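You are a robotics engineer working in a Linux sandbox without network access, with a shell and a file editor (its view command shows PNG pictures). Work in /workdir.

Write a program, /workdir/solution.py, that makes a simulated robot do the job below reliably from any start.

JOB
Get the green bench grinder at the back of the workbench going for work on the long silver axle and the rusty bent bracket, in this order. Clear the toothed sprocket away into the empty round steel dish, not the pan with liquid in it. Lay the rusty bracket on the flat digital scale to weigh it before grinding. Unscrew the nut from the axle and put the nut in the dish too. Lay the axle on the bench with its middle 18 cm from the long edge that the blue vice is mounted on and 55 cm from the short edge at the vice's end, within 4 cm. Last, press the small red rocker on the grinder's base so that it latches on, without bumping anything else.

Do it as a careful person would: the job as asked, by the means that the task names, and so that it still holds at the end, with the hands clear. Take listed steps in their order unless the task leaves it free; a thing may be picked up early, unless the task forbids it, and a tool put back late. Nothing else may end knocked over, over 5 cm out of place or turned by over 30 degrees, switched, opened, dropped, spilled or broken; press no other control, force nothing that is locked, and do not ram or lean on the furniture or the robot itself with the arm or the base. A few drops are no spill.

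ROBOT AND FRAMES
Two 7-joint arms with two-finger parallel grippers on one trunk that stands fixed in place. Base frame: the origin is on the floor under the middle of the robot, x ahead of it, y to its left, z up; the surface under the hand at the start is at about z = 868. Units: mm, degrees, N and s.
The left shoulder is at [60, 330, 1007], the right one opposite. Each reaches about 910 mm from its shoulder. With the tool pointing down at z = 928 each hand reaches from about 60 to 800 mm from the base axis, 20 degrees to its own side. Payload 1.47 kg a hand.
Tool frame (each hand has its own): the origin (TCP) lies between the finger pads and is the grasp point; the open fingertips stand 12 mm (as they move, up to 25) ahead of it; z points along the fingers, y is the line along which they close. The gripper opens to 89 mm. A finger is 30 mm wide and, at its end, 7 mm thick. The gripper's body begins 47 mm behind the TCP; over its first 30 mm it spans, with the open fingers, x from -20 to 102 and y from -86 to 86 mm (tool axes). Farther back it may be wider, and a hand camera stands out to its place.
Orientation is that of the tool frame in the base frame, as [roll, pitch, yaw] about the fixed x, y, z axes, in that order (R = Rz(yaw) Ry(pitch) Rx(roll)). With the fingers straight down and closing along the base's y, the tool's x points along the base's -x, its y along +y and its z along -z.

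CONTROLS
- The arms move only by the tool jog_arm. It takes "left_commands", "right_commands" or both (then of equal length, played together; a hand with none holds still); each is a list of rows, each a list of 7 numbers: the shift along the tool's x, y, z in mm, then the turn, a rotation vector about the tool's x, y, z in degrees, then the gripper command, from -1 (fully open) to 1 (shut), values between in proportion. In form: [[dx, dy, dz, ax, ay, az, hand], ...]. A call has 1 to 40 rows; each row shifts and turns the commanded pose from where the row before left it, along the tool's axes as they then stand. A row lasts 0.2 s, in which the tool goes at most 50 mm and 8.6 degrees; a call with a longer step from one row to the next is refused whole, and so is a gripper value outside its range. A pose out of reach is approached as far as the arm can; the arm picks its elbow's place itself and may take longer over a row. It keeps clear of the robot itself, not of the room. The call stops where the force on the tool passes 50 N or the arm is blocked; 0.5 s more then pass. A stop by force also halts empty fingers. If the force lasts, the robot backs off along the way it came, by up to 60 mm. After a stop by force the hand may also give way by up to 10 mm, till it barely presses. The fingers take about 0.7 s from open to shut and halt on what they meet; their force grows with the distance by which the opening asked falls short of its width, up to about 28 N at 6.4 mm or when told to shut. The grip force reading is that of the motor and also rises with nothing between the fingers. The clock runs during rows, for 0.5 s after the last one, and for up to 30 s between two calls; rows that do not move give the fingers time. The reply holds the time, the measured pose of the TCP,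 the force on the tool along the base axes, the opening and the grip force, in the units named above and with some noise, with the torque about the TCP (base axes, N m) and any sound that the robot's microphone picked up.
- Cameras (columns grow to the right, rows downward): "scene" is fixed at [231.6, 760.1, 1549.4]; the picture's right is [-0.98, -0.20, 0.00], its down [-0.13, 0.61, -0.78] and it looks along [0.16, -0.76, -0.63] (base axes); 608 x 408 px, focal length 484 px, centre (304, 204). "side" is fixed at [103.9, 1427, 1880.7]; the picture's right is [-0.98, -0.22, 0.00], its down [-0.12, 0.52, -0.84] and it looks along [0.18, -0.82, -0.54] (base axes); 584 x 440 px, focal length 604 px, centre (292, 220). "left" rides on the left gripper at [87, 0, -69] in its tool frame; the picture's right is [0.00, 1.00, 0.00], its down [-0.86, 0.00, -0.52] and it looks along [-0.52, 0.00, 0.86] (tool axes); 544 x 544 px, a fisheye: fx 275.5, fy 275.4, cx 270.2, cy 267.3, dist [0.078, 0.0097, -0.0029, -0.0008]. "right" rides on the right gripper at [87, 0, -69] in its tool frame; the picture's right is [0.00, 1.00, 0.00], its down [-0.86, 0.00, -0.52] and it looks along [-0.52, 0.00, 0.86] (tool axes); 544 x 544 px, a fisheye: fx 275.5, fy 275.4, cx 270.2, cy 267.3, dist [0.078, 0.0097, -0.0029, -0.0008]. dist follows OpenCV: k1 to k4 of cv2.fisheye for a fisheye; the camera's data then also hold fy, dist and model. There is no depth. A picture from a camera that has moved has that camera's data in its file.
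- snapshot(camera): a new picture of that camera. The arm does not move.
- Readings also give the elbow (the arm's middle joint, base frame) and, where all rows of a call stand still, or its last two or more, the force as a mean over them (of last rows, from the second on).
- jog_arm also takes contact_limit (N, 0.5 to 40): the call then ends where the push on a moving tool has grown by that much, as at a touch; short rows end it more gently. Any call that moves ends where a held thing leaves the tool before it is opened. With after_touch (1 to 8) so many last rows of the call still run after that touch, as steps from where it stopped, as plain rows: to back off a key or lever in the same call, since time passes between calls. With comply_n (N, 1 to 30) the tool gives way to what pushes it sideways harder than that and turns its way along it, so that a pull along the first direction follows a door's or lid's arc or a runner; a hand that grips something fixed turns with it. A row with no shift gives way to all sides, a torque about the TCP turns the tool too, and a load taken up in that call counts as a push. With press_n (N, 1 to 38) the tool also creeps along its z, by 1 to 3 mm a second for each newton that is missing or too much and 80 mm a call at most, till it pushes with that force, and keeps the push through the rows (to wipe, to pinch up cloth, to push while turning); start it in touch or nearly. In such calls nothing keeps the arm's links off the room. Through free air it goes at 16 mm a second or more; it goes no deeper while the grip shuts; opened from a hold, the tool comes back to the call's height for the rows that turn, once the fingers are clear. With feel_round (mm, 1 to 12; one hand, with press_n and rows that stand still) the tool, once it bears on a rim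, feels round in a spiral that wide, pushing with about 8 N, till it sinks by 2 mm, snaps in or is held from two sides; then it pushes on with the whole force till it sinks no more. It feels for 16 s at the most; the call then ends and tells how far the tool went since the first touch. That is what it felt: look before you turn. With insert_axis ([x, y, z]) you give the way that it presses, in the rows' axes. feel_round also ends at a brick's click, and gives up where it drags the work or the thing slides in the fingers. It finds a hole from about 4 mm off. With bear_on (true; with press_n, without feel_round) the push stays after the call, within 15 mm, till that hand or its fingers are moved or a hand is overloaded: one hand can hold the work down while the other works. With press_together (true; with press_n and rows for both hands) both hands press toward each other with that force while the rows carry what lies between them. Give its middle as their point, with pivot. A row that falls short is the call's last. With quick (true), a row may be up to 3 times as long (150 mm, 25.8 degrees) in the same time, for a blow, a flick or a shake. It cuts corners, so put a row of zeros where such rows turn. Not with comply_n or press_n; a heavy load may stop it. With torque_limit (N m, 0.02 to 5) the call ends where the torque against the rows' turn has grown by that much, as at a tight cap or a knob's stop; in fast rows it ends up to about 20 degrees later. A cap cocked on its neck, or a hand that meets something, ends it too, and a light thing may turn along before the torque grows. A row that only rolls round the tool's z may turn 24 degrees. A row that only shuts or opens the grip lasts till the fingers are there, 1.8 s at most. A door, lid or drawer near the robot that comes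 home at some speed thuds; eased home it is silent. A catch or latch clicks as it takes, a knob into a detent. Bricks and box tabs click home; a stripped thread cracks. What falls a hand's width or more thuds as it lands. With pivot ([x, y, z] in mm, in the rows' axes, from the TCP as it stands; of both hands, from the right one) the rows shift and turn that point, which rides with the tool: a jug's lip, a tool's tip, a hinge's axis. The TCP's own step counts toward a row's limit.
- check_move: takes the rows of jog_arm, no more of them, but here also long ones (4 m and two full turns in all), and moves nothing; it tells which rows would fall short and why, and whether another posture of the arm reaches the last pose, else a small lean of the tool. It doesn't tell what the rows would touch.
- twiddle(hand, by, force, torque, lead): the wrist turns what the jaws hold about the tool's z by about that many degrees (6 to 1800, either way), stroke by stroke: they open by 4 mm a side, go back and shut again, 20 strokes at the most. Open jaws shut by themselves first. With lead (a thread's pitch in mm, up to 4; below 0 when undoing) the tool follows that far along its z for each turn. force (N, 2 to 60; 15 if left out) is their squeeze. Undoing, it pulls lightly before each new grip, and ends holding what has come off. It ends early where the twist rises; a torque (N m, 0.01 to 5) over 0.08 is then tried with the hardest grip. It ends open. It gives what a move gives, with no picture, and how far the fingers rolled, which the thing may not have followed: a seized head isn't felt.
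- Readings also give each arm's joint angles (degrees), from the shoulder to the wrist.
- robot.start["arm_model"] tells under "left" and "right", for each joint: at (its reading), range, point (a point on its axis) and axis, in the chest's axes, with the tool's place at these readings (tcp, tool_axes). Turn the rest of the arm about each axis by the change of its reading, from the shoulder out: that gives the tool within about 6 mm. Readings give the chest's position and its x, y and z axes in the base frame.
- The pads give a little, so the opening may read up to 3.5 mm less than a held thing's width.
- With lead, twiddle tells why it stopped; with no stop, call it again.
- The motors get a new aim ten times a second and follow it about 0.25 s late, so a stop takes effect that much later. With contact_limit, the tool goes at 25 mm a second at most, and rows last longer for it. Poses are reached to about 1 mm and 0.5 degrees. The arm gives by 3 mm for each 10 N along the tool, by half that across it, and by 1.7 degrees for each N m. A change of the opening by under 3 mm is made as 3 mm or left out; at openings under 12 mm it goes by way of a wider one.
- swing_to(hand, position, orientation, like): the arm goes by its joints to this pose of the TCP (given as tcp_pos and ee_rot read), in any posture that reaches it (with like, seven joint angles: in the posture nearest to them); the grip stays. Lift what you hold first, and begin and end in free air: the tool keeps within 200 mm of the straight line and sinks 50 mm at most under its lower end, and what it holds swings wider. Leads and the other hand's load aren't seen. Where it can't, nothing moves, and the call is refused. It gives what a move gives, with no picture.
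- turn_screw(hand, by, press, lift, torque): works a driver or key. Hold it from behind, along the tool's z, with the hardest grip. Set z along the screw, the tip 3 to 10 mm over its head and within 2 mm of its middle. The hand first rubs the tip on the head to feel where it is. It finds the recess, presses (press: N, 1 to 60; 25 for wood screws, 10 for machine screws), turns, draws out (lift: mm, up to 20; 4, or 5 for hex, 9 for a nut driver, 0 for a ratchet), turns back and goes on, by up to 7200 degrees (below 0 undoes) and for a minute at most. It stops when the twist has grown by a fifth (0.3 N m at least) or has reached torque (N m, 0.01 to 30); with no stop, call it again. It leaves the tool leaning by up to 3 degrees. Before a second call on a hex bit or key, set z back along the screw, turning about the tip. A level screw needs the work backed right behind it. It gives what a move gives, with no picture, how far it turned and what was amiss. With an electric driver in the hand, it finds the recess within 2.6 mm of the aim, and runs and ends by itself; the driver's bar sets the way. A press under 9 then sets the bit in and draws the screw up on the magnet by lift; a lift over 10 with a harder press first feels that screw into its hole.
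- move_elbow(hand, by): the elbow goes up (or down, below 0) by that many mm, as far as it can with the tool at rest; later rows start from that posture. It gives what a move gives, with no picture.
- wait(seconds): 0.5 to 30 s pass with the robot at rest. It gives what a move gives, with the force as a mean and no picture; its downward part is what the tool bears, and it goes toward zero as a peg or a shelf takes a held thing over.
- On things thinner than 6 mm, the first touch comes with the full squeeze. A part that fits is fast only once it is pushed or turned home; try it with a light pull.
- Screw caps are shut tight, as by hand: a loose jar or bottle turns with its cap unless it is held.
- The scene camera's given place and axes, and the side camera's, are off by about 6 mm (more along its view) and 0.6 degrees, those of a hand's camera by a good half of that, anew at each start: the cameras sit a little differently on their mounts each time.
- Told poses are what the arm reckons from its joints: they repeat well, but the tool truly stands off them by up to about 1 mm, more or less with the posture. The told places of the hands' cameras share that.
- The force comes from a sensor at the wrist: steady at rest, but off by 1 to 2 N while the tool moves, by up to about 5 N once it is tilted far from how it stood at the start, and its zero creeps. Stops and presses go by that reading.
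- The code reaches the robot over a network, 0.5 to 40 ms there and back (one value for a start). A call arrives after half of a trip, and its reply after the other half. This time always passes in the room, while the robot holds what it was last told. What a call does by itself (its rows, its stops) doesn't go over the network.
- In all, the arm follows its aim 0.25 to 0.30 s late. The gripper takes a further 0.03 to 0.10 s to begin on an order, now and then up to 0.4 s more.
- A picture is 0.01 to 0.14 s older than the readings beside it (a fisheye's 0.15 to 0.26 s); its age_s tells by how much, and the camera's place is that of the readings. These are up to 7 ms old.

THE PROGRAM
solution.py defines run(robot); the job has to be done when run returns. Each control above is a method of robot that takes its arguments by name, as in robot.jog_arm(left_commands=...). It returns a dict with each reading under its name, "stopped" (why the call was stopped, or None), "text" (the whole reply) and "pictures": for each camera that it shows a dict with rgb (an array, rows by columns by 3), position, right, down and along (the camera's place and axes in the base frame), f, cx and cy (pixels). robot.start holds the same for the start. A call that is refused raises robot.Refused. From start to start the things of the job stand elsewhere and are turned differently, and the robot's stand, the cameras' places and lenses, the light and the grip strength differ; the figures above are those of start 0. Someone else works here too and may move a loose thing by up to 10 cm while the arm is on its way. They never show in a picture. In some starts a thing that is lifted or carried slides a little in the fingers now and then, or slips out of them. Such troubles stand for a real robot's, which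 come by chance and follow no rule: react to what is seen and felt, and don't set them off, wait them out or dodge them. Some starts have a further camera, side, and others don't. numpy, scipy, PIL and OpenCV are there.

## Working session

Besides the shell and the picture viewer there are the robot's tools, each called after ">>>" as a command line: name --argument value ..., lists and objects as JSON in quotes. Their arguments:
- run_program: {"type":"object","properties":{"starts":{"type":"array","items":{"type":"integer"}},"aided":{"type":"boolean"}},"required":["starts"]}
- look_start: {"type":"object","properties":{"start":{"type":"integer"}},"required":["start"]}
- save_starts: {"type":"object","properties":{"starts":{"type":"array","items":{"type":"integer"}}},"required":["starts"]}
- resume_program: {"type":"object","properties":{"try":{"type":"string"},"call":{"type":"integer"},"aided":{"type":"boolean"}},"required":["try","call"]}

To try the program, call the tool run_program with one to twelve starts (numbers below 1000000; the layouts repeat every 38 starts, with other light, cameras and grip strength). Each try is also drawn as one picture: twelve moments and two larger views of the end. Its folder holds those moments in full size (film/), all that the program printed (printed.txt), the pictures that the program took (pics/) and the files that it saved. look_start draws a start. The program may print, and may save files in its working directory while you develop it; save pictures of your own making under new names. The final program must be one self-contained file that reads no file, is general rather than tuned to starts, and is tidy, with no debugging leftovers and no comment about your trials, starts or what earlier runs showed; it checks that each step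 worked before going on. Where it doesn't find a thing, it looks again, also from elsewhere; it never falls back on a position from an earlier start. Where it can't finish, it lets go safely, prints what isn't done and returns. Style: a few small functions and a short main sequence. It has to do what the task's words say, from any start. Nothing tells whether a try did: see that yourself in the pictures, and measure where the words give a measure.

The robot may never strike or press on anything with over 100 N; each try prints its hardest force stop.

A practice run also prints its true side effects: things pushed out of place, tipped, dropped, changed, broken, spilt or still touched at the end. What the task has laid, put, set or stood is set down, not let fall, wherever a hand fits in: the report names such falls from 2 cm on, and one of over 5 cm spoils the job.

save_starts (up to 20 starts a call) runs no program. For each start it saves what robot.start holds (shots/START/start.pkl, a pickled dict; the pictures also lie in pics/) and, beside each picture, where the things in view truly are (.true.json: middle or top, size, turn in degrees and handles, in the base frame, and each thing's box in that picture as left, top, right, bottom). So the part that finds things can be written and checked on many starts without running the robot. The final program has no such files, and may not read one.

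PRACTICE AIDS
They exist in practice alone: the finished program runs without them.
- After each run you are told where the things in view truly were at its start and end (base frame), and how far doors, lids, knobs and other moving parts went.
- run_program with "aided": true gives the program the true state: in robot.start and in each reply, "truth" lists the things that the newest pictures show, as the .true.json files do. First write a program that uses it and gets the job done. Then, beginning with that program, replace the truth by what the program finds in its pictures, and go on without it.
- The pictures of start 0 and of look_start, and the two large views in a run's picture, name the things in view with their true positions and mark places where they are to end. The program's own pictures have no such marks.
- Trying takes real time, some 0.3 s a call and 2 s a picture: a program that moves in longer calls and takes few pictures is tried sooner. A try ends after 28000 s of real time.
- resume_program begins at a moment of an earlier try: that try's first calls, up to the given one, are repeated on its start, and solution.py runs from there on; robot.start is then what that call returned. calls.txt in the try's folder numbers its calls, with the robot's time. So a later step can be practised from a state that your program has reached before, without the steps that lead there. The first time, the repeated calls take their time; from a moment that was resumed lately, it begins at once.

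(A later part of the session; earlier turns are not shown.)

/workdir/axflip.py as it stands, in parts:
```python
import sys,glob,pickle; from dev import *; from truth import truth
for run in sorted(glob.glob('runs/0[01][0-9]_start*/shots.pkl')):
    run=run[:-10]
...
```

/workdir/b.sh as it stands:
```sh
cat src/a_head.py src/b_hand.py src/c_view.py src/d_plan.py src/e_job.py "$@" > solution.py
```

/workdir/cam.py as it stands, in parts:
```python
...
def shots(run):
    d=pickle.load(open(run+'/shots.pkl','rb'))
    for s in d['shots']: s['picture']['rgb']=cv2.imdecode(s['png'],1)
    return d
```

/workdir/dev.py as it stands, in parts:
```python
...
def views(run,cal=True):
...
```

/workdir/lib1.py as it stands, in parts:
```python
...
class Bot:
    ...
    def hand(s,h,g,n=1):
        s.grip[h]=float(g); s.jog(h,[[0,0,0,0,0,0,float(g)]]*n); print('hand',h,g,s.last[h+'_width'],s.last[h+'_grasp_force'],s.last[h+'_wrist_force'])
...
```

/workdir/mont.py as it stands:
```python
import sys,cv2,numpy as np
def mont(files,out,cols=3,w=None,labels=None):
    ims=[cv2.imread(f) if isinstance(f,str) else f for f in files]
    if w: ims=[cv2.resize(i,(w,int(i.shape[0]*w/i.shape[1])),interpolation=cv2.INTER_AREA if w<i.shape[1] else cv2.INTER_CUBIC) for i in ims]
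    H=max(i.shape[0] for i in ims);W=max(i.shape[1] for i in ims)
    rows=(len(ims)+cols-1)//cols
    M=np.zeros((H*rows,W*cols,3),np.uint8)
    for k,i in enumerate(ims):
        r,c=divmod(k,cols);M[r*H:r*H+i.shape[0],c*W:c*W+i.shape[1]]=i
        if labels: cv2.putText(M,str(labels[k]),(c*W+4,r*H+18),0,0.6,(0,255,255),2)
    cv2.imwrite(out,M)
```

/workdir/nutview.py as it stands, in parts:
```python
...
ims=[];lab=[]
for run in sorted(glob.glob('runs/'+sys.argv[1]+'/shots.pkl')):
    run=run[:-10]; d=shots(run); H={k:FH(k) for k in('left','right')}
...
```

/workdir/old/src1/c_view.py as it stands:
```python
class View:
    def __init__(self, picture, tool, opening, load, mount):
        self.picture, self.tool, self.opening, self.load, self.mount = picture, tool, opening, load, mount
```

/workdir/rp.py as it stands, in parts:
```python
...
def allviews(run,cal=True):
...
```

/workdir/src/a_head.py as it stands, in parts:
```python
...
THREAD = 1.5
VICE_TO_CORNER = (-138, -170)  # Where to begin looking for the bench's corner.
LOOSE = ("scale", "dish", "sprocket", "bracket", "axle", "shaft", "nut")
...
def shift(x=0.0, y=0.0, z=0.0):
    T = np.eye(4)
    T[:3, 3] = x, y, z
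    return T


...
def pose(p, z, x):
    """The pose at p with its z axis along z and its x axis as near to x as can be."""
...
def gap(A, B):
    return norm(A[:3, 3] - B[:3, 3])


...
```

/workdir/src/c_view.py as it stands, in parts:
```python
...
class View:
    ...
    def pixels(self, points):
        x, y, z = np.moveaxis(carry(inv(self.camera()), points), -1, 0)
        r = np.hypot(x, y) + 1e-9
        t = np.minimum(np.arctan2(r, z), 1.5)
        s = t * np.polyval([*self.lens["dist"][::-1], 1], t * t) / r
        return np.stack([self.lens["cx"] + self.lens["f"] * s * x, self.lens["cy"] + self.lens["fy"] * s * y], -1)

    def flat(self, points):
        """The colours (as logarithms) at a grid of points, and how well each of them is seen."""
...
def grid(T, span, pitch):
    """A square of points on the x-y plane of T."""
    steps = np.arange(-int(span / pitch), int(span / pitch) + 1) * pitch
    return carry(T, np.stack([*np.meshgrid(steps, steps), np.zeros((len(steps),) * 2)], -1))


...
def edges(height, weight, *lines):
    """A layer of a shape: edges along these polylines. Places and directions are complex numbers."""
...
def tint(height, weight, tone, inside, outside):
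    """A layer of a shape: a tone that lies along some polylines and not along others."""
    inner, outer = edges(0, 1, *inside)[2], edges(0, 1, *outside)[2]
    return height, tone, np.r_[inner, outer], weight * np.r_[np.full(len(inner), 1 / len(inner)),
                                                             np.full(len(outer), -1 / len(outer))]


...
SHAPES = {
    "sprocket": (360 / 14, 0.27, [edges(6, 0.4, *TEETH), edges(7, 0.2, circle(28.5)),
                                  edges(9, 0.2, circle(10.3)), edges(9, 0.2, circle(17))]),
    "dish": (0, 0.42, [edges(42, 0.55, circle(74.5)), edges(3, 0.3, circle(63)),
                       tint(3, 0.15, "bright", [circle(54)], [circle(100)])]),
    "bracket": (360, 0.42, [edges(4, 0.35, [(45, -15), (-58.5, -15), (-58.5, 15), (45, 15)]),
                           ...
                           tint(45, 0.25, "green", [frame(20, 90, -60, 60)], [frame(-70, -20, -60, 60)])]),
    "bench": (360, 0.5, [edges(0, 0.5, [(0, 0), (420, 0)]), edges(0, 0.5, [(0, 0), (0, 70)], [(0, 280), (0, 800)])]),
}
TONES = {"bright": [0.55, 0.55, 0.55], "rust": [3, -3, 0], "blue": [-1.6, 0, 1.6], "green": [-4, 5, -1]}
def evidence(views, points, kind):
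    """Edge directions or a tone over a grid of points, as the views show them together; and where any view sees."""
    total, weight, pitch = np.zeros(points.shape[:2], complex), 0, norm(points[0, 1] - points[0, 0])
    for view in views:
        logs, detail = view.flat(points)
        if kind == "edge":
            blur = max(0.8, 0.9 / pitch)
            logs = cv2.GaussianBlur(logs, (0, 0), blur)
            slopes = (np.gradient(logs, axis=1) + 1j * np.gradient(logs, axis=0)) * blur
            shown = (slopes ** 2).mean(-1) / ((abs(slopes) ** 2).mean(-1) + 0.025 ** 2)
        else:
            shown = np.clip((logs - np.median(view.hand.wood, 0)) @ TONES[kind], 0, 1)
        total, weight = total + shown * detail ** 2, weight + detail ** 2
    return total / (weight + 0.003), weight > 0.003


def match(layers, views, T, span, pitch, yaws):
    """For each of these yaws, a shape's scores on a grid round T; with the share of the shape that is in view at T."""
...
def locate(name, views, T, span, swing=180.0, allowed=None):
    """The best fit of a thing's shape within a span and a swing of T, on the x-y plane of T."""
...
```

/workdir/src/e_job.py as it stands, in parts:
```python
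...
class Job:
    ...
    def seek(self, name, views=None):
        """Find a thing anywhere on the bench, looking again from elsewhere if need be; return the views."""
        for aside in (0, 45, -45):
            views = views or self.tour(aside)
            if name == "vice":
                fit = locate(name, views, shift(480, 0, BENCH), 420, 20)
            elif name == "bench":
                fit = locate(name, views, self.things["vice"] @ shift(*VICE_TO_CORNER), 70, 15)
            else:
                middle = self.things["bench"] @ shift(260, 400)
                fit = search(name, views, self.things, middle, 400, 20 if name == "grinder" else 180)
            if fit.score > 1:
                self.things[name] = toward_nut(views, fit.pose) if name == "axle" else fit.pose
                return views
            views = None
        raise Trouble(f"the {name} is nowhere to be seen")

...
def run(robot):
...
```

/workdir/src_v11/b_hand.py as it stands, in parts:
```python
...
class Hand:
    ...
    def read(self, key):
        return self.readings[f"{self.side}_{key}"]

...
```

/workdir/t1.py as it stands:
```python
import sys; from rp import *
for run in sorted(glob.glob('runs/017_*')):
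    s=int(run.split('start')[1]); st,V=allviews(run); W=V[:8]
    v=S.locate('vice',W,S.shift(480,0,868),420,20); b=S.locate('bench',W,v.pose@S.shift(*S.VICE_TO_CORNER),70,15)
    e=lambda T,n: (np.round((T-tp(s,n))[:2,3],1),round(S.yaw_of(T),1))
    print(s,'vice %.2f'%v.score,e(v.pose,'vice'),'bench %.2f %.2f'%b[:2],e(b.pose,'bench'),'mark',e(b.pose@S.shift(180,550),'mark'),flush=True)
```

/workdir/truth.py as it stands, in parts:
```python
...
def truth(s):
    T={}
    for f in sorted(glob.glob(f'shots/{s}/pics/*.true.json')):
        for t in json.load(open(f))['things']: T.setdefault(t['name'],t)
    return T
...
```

View /workdir/v/a.png

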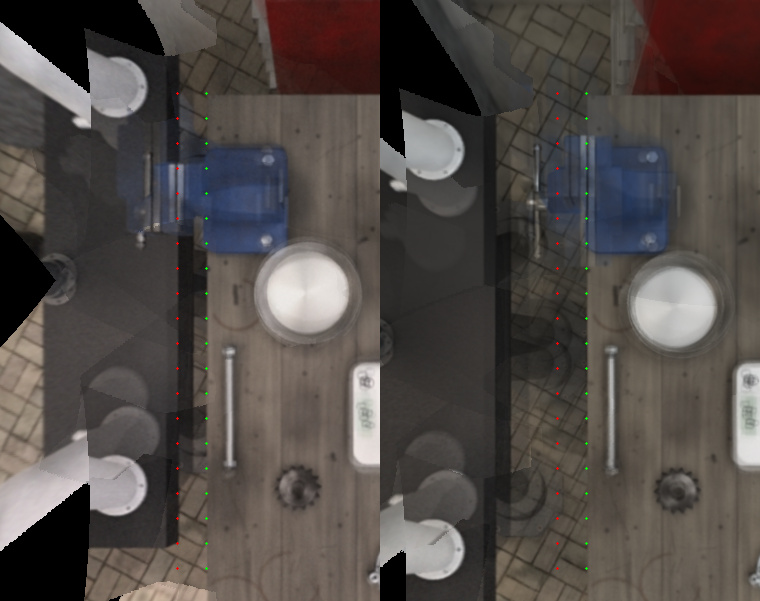

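```bash
cd /workdir && cp -r src src_v12 && python3 - <<'EOF'
import re
p='src/c_view.py'; s=open(p).read()
s=s.replace('''    "bench": (360, 0.5, [edges(0, 0.5, [(0, 0), (420, 0)]), edges(0, 0.5, [(0, 0), (0, 70)], [(0, 280), (0, 800)])]),
''','''    "bench": (360, 0.5, [edges(0, 0.3, [(0, 0), (420, 0)]), edges(0, 0.3, [(0, 0), (0, 70)], [(0, 280), (0, 800)]),
                         tint(0, 0.4, "wood", [[(300, 12), (12, 12), (12, 70)], [(12, 280), (12, 800)]],
                              [[(300, -12), (-12, -12), (-12, 70)], [(-12, 280), (-12, 800)]])]),
''')
s=s.replace('''        else:
            shown = np.clip((logs - np.median(view.hand.wood, 0)) @ TONES[kind], 0, 1)
''','''        else:
            unlike = logs - np.median(view.hand.wood, 0)
            shown = np.clip(1.3 - 1.5 * norm(unlike, axis=-1) if kind == "wood" else unlike @ TONES[kind], 0, 1)
''')
open(p,'w').write(s)
EOF
sh b.sh
cat > t3.py <<'EOF'
import sys; from rp import *; import dev
from multiprocessing import Pool
cv2.setNumThreads(1)
def one(run):
    s=int(run.split('start')[1])
    try:
        if os.path.exists(run+'/shots.pkl'):
            st,V,n,_=dev.views(run); W=V[:min(n,8)]
        else:
            st,V=allviews(run); W=V[:8]
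    except Exception as e: return run+' '+repr(e)
    if len(W)<8: return run+' few'
    B=tp(s,'bench')
    v=S.locate('vice',W,S.shift(480,0,868),420,20); b=S.locate('bench',W,v.pose@S.shift(*S.VICE_TO_CORNER),70,15)
    yaw,sc,sh=next(S.match(S.SHAPES['bench'][2],W,B,72,6,[0]))
    n=len(sc)//2; sc=sc/0.5; far=np.ones(sc.shape,bool); far[n-2:n+3,n-2:n+3]=False
    k=np.unravel_index(np.where(far,sc,-9).argmax(),sc.shape)
    return '%s x0 %d vice %.2f err %.1f | bench %.2f mark err %s | true %.2f rival %.2f at %s'%(run[5:],B[0,3],v.score,S.gap(v.pose,tp(s,'vice')),b.score,np.round((b.pose@S.shift(180,550)-tp(s,'mark'))[:2,3],1),sc[~far].max(),sc[k],(int(k[1]-n)*6,int(k[0]-n)*6))
if __name__=='__main__':
    runs=[r for r in sorted(glob.glob('runs/0[01][0-9]_start*')) if int(r[5:8])>=9]
    seen={}
    for r in runs: seen[int(r.split('start')[1])]=r
    with Pool(os.cpu_count()) as p:
        for o in p.imap(one,list(seen.values())): print(o,flush=True)
EOF
nproc; time python3 t3.py
```

```text
2
009_start1 x0 390 vice 1.50 err 1.6 | bench 1.36 mark err [2.5 0.3] | true 1.34 rival 1.02 at (48, 0)
009_start10 x0 240 vice 1.84 err 0.5 | bench 1.45 mark err [0.9 1.4] | true 1.47 rival 0.98 at (42, 0)
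009_start2 x0 390 vice 1.50 err 1.6 | bench 1.26 mark err [2.4 0.3] | true 1.28 rival 1.02 at (60, 0)
009_start23 x0 240 vice 1.74 err 1.4 | bench 1.52 mark err [0.9 0.9] | true 1.49 rival 1.04 at (60, 6)
009_start5 x0 240 vice 1.72 err 2.3 | bench 1.42 mark err [0.8 0.9] | true 1.41 rival 0.98 at (48, 0)
009_start8 x0 240 vice 1.79 err 0.2 | bench 1.63 mark err [-0.1 -0.2] | true 1.61 rival 1.12 at (54, 0)
010_start13 x0 240 vice 1.84 err 0.6 | bench 1.54 mark err [-0.2  1.4] | true 1.54 rival 0.96 at (60, 0)
010_start14 x0 240 vice 1.88 err 2.4 | bench 1.46 mark err [3.9 3.5] | true 1.48 rival 1.04 at (60, 6)
010_start17 x0 240 vice 1.76 err 1.2 | bench 1.56 mark err [-0.2  0.9] | true 1.53 rival 1.13 at (54, 6)
010_start29 x0 440 vice 1.26 err 0.9 | bench 1.28 mark err [2.  0.9] | true 1.28 rival 1.05 at (60, 6)
010_start3 x0 390 vice 1.55 err 1.6 | bench 1.34 mark err [1.5 1.3] | true 1.35 rival 1.06 at (60, 6)
016_start30 x0 190 vice 1.83 err 1.8 | bench 1.43 mark err [ 1.2 -1.2] | true 1.43 rival 1.02 at (42, 0)
010_start37 x0 240 vice 1.79 err 0.2 | bench 1.60 mark err [-0.1  1.8] | true 1.58 rival 1.04 at (54, 6)
010_start7 x0 240 vice 1.75 err 0.2 | bench 1.53 mark err [0.9 0.9] | true 1.51 rival 1.06 at (54, 6)
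011_start38 x0 240 vice 1.80 err 0.9 | bench 1.48 mark err [0.9 1.9] | true 1.45 rival 1.03 at (60, 6)
011_start43 x0 240 vice 1.76 err 0.2 | bench 1.46 mark err [1.8 1.9] | true 1.46 rival 0.99 at (48, 6)
011_start46 x0 240 vice 1.80 err 0.9 | bench 1.64 mark err [1.8 2.9] | true 1.63 rival 1.12 at (60, 6)
011_start67 x0 440 vice 1.22 err 1.4 | bench 1.27 mark err [1.  0.7] | true 1.25 rival 1.02 at (48, 6)
012_start105 x0 440 vice 1.27 err 0.9 | bench 1.32 mark err [2.  2.9] | true 1.29 rival 1.05 at (60, 6)
012_start41 x0 390 vice 1.51 err 2.3 | bench 1.36 mark err [1.5 0.3] | true 1.33 rival 1.02 at (54, 0)
012_start42 x0 240 vice 1.75 err 1.2 | bench 1.44 mark err [1.8 0.8] | true 1.41 rival 1.01 at (60, 6)
012_start44 x0 240 vice 1.79 err 0.9 | bench 1.59 mark err [0.9 1.9] | true 1.57 rival 1.03 at (60, 0)
012_start45 x0 240 vice 1.75 err 0.9 | bench 1.52 mark err [0.9 1.9] | true 1.50 rival 1.09 at (60, 6)
012_start47 x0 240 vice 1.84 err 0.5 | bench 1.50 mark err [2.9 1.4] | true 1.52 rival 1.00 at (48, 0)
012_start49 x0 240 vice 1.70 err 0.2 | bench 1.57 mark err [-0.2  1.9] | true 1.55 rival 1.08 at (60, 6)
012_start50 x0 390 vice 1.46 err 1.6 | bench 1.39 mark err [1.5 1.3] | true 1.37 rival 1.05 at (60, 6)
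012_start51 x0 240 vice 1.89 err 1.1 | bench 1.47 mark err [2.9 1.4] | true 1.49 rival 1.02 at (60, 6)
012_start52 x0 240 vice 1.90 err 1.0 | bench 1.35 mark err [2.9 2.4] | true 1.37 rival 0.95 at (60, 6)
012_start53 x0 240 vice 1.80 err 1.2 | bench 1.59 mark err [ 0.9 -0.2] | true 1.59 rival 1.09 at (60, 0)
012_start84 x0 240 vice 1.79 err 0.9 | bench 1.64 mark err [ 0.9 -0.1] | true 1.63 rival 1.10 at (60, 0)
013_start54 x0 240 vice 1.87 err 0.5 | bench 1.48 mark err [1.8 2.4] | true 1.49 rival 0.98 at (48, 0)
013_start55 x0 240 vice 1.81 err 1.2 | bench 1.57 mark err [-0.2 -1.2] | true 1.54 rival 1.08 at (54, 0)
013_start56 x0 390 vice 1.43 err 1.6 | bench 1.37 mark err [1.5 1.3] | true 1.32 rival 1.09 at (60, 0)
013_start57 x0 390 vice 1.48 err 0.8 | bench 1.33 mark err [2.4 1.4] | true 1.33 rival 1.04 at (48, 0)
013_start83 x0 240 vice 1.74 err 0.2 | bench 1.58 mark err [2.9 0.9] | true 1.57 rival 1.09 at (60, 0)
013_start87 x0 240 vice 1.72 err 0.9 | bench 1.57 mark err [1.8 2.9] | true 1.58 rival 1.07 at (60, 6)
013_start88 x0 390 vice 1.48 err 0.6 | bench 1.38 mark err [1.5 1.4] | true 1.37 rival 1.05 at (48, 6)
013_start89 x0 240 vice 1.89 err 1.3 | bench 1.50 mark err [1.8 1.4] | true 1.50 rival 1.03 at (60, 6)
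013_start90 x0 240 vice 1.84 err 0.6 | bench 1.58 mark err [-0.1  1.3] | true 1.57 rival 1.06 at (54, 0)
013_start91 x0 240 vice 1.73 err 0.2 | bench 1.64 mark err [-0.2 -0.1] | true 1.63 rival 1.07 at (54, 0)
014_start20 x0 240 vice 1.82 err 1.4 | bench 1.55 mark err [2.9 0.9] | true 1.52 rival 1.04 at (60, 6)
014_start21 x0 240 vice 1.86 err 1.8 | bench 1.55 mark err [0.9 0.4] | true 1.56 rival 1.01 at (60, 0)
014_start22 x0 240 vice 1.77 err 0.9 | bench 1.62 mark err [1.8 2.9] | true 1.60 rival 1.12 at (60, 6)
014_start24 x0 240 vice 1.72 err 0.9 | bench 1.50 mark err [-0.2  0.9] | true 1.49 rival 1.00 at (54, 0)
014_start25 x0 240 vice 1.79 err 1.7 | bench 1.64 mark err [0.8 0.9] | true 1.59 rival 1.06 at (60, 0)
014_start26 x0 240 vice 1.77 err 0.2 | bench 1.43 mark err [-0.2  1.9] | true 1.39 rival 0.97 at (54, 6)
014_start27 x0 290 vice 1.76 err 0.7 | bench 1.19 mark err [4.4 1.4] | true 1.20 rival 1.06 at (-42, 0)
014_start31 x0 190 vice 1.86 err 0.4 | bench 1.51 mark err [ 0.2 -0.2] | true 1.47 rival 1.03 at (54, 6)
016_start28 x0 390 vice 1.36 err 1.5 | bench 1.32 mark err [3.4 2.3] | true 1.34 rival 1.05 at (60, 6)
015_start32 x0 390 vice 1.55 err 1.5 | bench 1.35 mark err [1.5 2.4] | true 1.31 rival 1.06 at (48, 6)
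016_start33 x0 290 vice 1.77 err 0.8 | bench 1.25 mark err [3.3 2.4] | true 1.26 rival 1.13 at (-42, 6)
016_start35 x0 240 vice 1.82 err 0.2 | bench 1.58 mark err [1.8 1.9] | true 1.56 rival 1.07 at (60, 6)
016_start36 x0 290 vice 1.83 err 0.8 | bench 1.19 mark err [1.3 2.4] | true 1.19 rival 1.05 at (-42, 6)
016_start4 x0 240 vice 1.78 err 0.2 | bench 1.56 mark err [-0.2  1.9] | true 1.52 rival 1.07 at (60, 6)
015_start6 x0 240 vice 1.80 err 0.9 | bench 1.44 mark err [0.9 1.9] | true 1.43 rival 0.98 at (42, 6)
015_start9 x0 240 vice 1.90 err 1.1 | bench 1.41 mark err [0.9 1.4] | true 1.39 rival 0.97 at (60, 6)
016_start34 x0 240 vice 1.80 err 1.3 | bench 1.47 mark err [0.8 2.4] | true 1.48 rival 0.99 at (60, 6)
017_start1008 x0 240 vice 1.82 err 1.4 | bench 1.61 mark err [0.9 0.9] | true 1.59 rival 1.01 at (60, 0)
017_start1009 x0 240 vice 1.89 err 1.1 | bench 1.44 mark err [0.9 1.4] | true 1.44 rival 1.01 at (60, 6)
017_start1010 x0 240 vice 1.82 err 1.9 | bench 1.59 mark err [1.9 1.9] | true 1.57 rival 1.10 at (60, 6)
017_start1012 x0 240 vice 1.71 err 0.2 | bench 1.43 mark err [1.8 1.9] | true 1.43 rival 0.94 at (60, 0)
017_start1013 x0 240 vice 1.79 err 0.2 | bench 1.60 mark err [-0.2  1.9] | true 1.57 rival 1.06 at (60, 6)
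017_start1014 x0 240 vice 1.78 err 0.9 | bench 1.56 mark err [2.9 1.9] | true 1.54 rival 1.01 at (60, 6)
017_start1015 x0 290 vice 1.72 err 0.7 | bench 1.26 mark err [2.4 1.4] | true 1.27 rival 1.08 at (-48, 6)
017_start1016 x0 390 vice 1.49 err 1.5 | bench 1.36 mark err [1.5 2.4] | true 1.35 rival 1.06 at (60, 6)
017_start1018 x0 190 vice 1.86 err 2.2 | bench 1.51 mark err [ 2.3 -0.2] | true 1.47 rival 1.02 at (54, 0)
017_start1019 x0 190 vice 1.83 err 0.7 | bench 1.52 mark err [2.3 0.9] | true 1.47 rival 0.98 at (42, 6)
017_start1020 x0 390 vice 1.55 err 1.5 | bench 1.37 mark err [1.5 2.4] | true 1.33 rival 1.06 at (48, 6)
017_start1025 x0 240 vice 1.79 err 0.9 | bench 1.51 mark err [2.9 1.9] | true 1.49 rival 1.04 at (60, 6)
real	4m12.994s
user	7m53.969s
sys	0m15.278s
```

```bash
cd /workdir && python3 - <<'EOF'
p='src/c_view.py'; s=open(p).read()
s=s.replace('''    "bench": (360, 0.5, [edges(0, 0.3, [(0, 0), (420, 0)]), edges(0, 0.3, [(0, 0), (0, 70)], [(0, 280), (0, 800)]),''',
'''    "bench": (360, 0.4, [edges(0, 0.3, [(0, 0), (420, 0)]), edges(0, 0.3, [(0, 0), (0, 70)], [(0, 280), (0, 800)]),''')
open(p,'w').write(s)
p='src/e_job.py'; s=open(p).read()
s=s.replace('shift(*VICE_TO_CORNER), 70, 15)','shift(*VICE_TO_CORNER), 20, 6)')
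open(p,'w').write(s)
p='src/a_head.py'; s=open(p).read()
s=s.replace("# Where to begin looking for the bench's corner.","# From the foot of the vice, which is bolted on, to where the corner is looked for.")
open(p,'w').write(s)
EOF
sh b.sh; awk 'length>120' solution.py; sed -i 's/,70,15)/,20,6)/' t1.py; sed -i "s#glob.glob('runs/017_\*')#glob.glob('runs/017_start101[568]')#" t1.py; python3 t1.py
```

```text
1015 vice 1.72 (array([ 0.4, -0.6]), np.float64(0.0)) bench 1.58 1.00 (array([2.4, 1.4]), np.float64(0.0)) mark (array([2.4, 1.4]), np.float64(0.0))
1016 vice 1.49 (array([1.5, 0.4]), np.float64(0.0)) bench 1.70 1.00 (array([1.5, 2.4]), np.float64(0.0)) mark (array([1.5, 2.4]), np.float64(0.0))
1018 vice 1.86 (array([ 0.3, -2.2]), np.float64(0.0)) bench 1.88 1.00 (array([ 2.3, -0.2]), np.float64(0.0)) mark (array([ 2.3, -0.2]), np.float64(0.0))
```

```bash
cd /workdir && cat > dishview.py <<'EOF'
import sys; from rp import *; from mont import mont
ims=[];lab=[]
for run in sorted(glob.glob(sys.argv[1])):
    s=int(run.split('start')[1]); st,V=allviews(run,cal=False)
    c=truth(s%38)['steel parts dish']['centre']
    P=S.grid(S.shift(c[0],c[1],875),105,0.7)
    late=V[-5:]
    sc=[v.flat(S.grid(S.shift(c[0],c[1],875),60,10))[1].sum() for v in late]
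    # the look after the nut was let go is the last right-hand look over the dish
    k=[i for i,v in enumerate(late) if 'right' in v.f and np.hypot(*(v.tool[:2,3]-c[:2]))<130]
    v=late[k[-1]] if k else late[int(np.argmax(sc))]
    uv=np.float32(v.pixels(P)); ims.append(cv2.remap(v.lens['rgb'],uv,None,cv2.INTER_CUBIC)[...,::-1].copy()); lab.append('%d %s'%(s,os.path.basename(v.f)[:5]))
mont(ims,'v/a.png',4,labels=lab)
EOF
python3 dishview.py 'runs/017_*'; for r in runs/017_*; do echo $r $(wc -l < $r/calls.txt) snaps $(grep -c snapshot $r/calls.txt) tw $(grep -c twiddle $r/calls.txt) $(tail -1 $r/calls.txt); done
```

```text
runs/017_start1008 177 snaps 21 tw 17 177 667.1 s jog_arm
runs/017_start1009 199 snaps 23 tw 19 199 743.4 s jog_arm
runs/017_start1010 184 snaps 21 tw 19 184 646.0 s jog_arm
runs/017_start1012 183 snaps 21 tw 19 183 676.6 s jog_arm
runs/017_start1013 179 snaps 21 tw 17 179 688.6 s jog_arm
runs/017_start1014 178 snaps 22 tw 17 178 669.2 s jog_arm
runs/017_start1015 175 snaps 21 tw 17 175 667.9 s jog_arm
runs/017_start1016 179 snaps 21 tw 17 179 696.0 s jog_arm
runs/017_start1018 179 snaps 21 tw 17 179 672.0 s jog_arm
runs/017_start1019 179 snaps 21 tw 17 179 716.6 s jog_arm
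runs/017_start1020 191 snaps 23 tw 17 191 660.3 s jog_arm
runs/017_start1025 179 snaps 21 tw 17 179 717.0 s jog_arm
```

View /workdir/v/a.png

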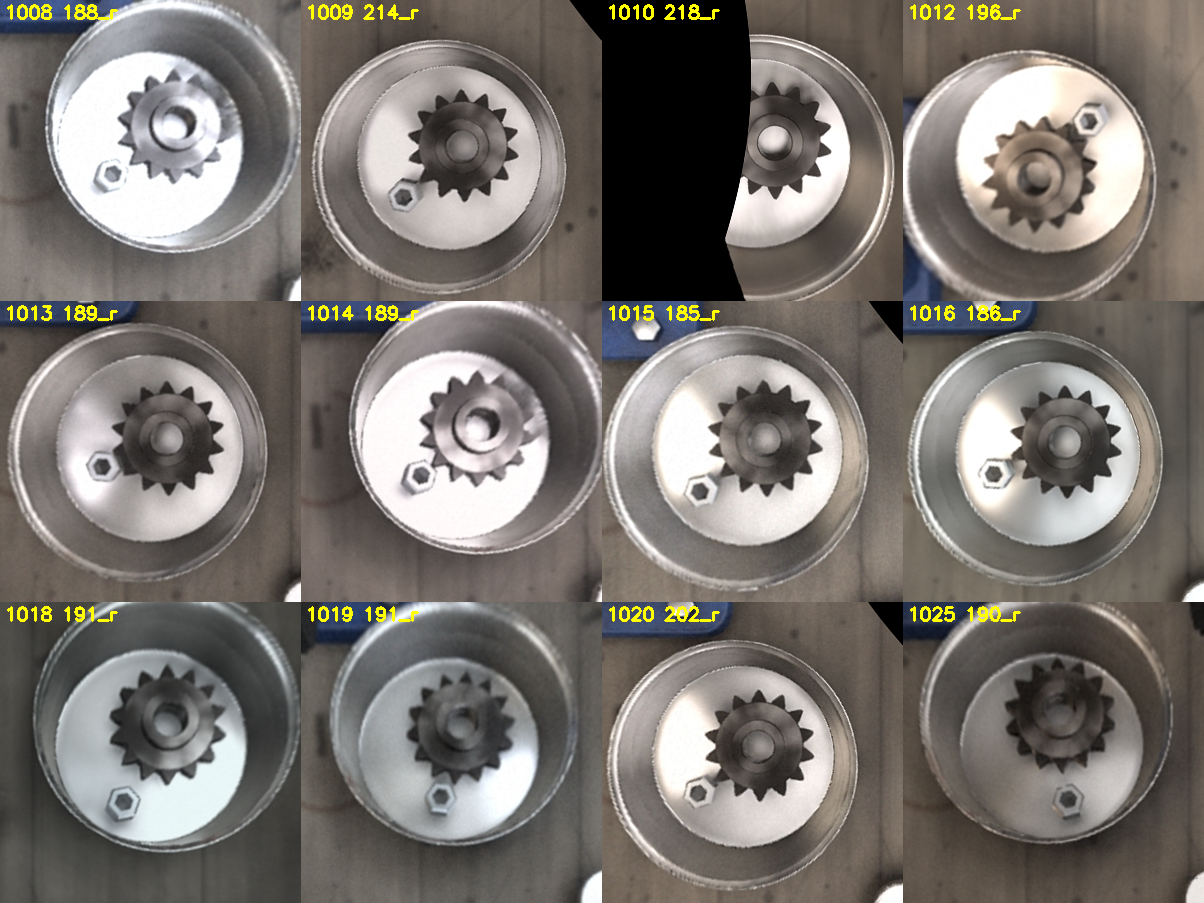

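```bash
cd /workdir && ls runs/017_start1010/pics | grep png | tail -7 | tr '\n' ' '; for s in 1009 1020; do echo; echo $s; awk '{printf "%s ", substr($4,1,1)}' runs/017_start$s/calls.txt | tr -d ' ' | fold -w 200; echo; ls runs/017_start$s/pics | grep png | tr '\n' ' '; done
python3 - <<'EOF'
from mont import mont; import glob
f=[x for x in sorted(glob.glob('runs/017_start1010/pics/*_right.png'))][-2:-1]
for s in (1009,1020):
    g=[x for x in sorted(glob.glob('runs/017_start%d/pics/*.png'%s)) if ('left' in x or 'right' in x) and '/000' not in x]
    f+=g[8:15]
mont(f,'v/b.png',5,w=256,labels=[x[14:18]+' '+x[24:29] for x in f])
EOF
```

```text
095_left.png 106_left.png 189_right.png 198_right.png 203_left.png 212_left.png 218_right.png 
1009
jjwsjwsjwsjwsjjwsjwsjwsjwsjwsjjjjjjjjjwsjwsjjjjjjjwsjjjjjjjwsjjjwsjjjjjjmwsjmjjjjjwsjjjwsjjjjjjjwsjjsjjjjjtjjtjjtjjtjjtjjtjjtjjtjjtjjtjjtjjtjjtjjtjjtjjtjjtjjtjjtjjjwsjjjjjjjwsjjwsjjjjjjjwsjjjwsjjjjjj
000_left.png 000_right.png 000_scene.png 000_side.png 006_right.png 010_right.png 013_right.png 017_right.png 022_left.png 026_left.png 029_left.png 033_left.png 037_left.png 051_left.png 055_left.png 067_left.png 078_left.png 085_right.png 096_right.png 107_right.png 114_left.png 124_left.png 205_right.png 214_right.png 219_left.png 228_left.png 234_right.png 
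1020
jjwsjwsjwsjwsjjwsjwsjwsjwsjwsjjjjjjjjjwsjwsjjjjjjjwsjjjjjjjwsjjwsjjjjjjwsjjjjjjjwsjjwsjjjjjjjwsjjjjjjjtjjtjjtjjtjjtjjtjjtjjtjjtjjtjjtjjtjjtjjtjjtjjtjjtjjjwsjjjjjjjwsjjwsjjjjjjjwsjjjmwsjmjjjjj
000_left.png 000_right.png 000_scene.png 000_side.png 006_right.png 010_right.png 013_right.png 017_right.png 022_left.png 026_left.png 029_left.png 033_left.png 037_left.png 051_left.png 055_left.png 066_left.png 077_left.png 082_left.png 092_left.png 102_left.png 107_left.png 118_left.png 192_right.png 202_right.png 206_left.png 216_left.png 223_right.png 
```

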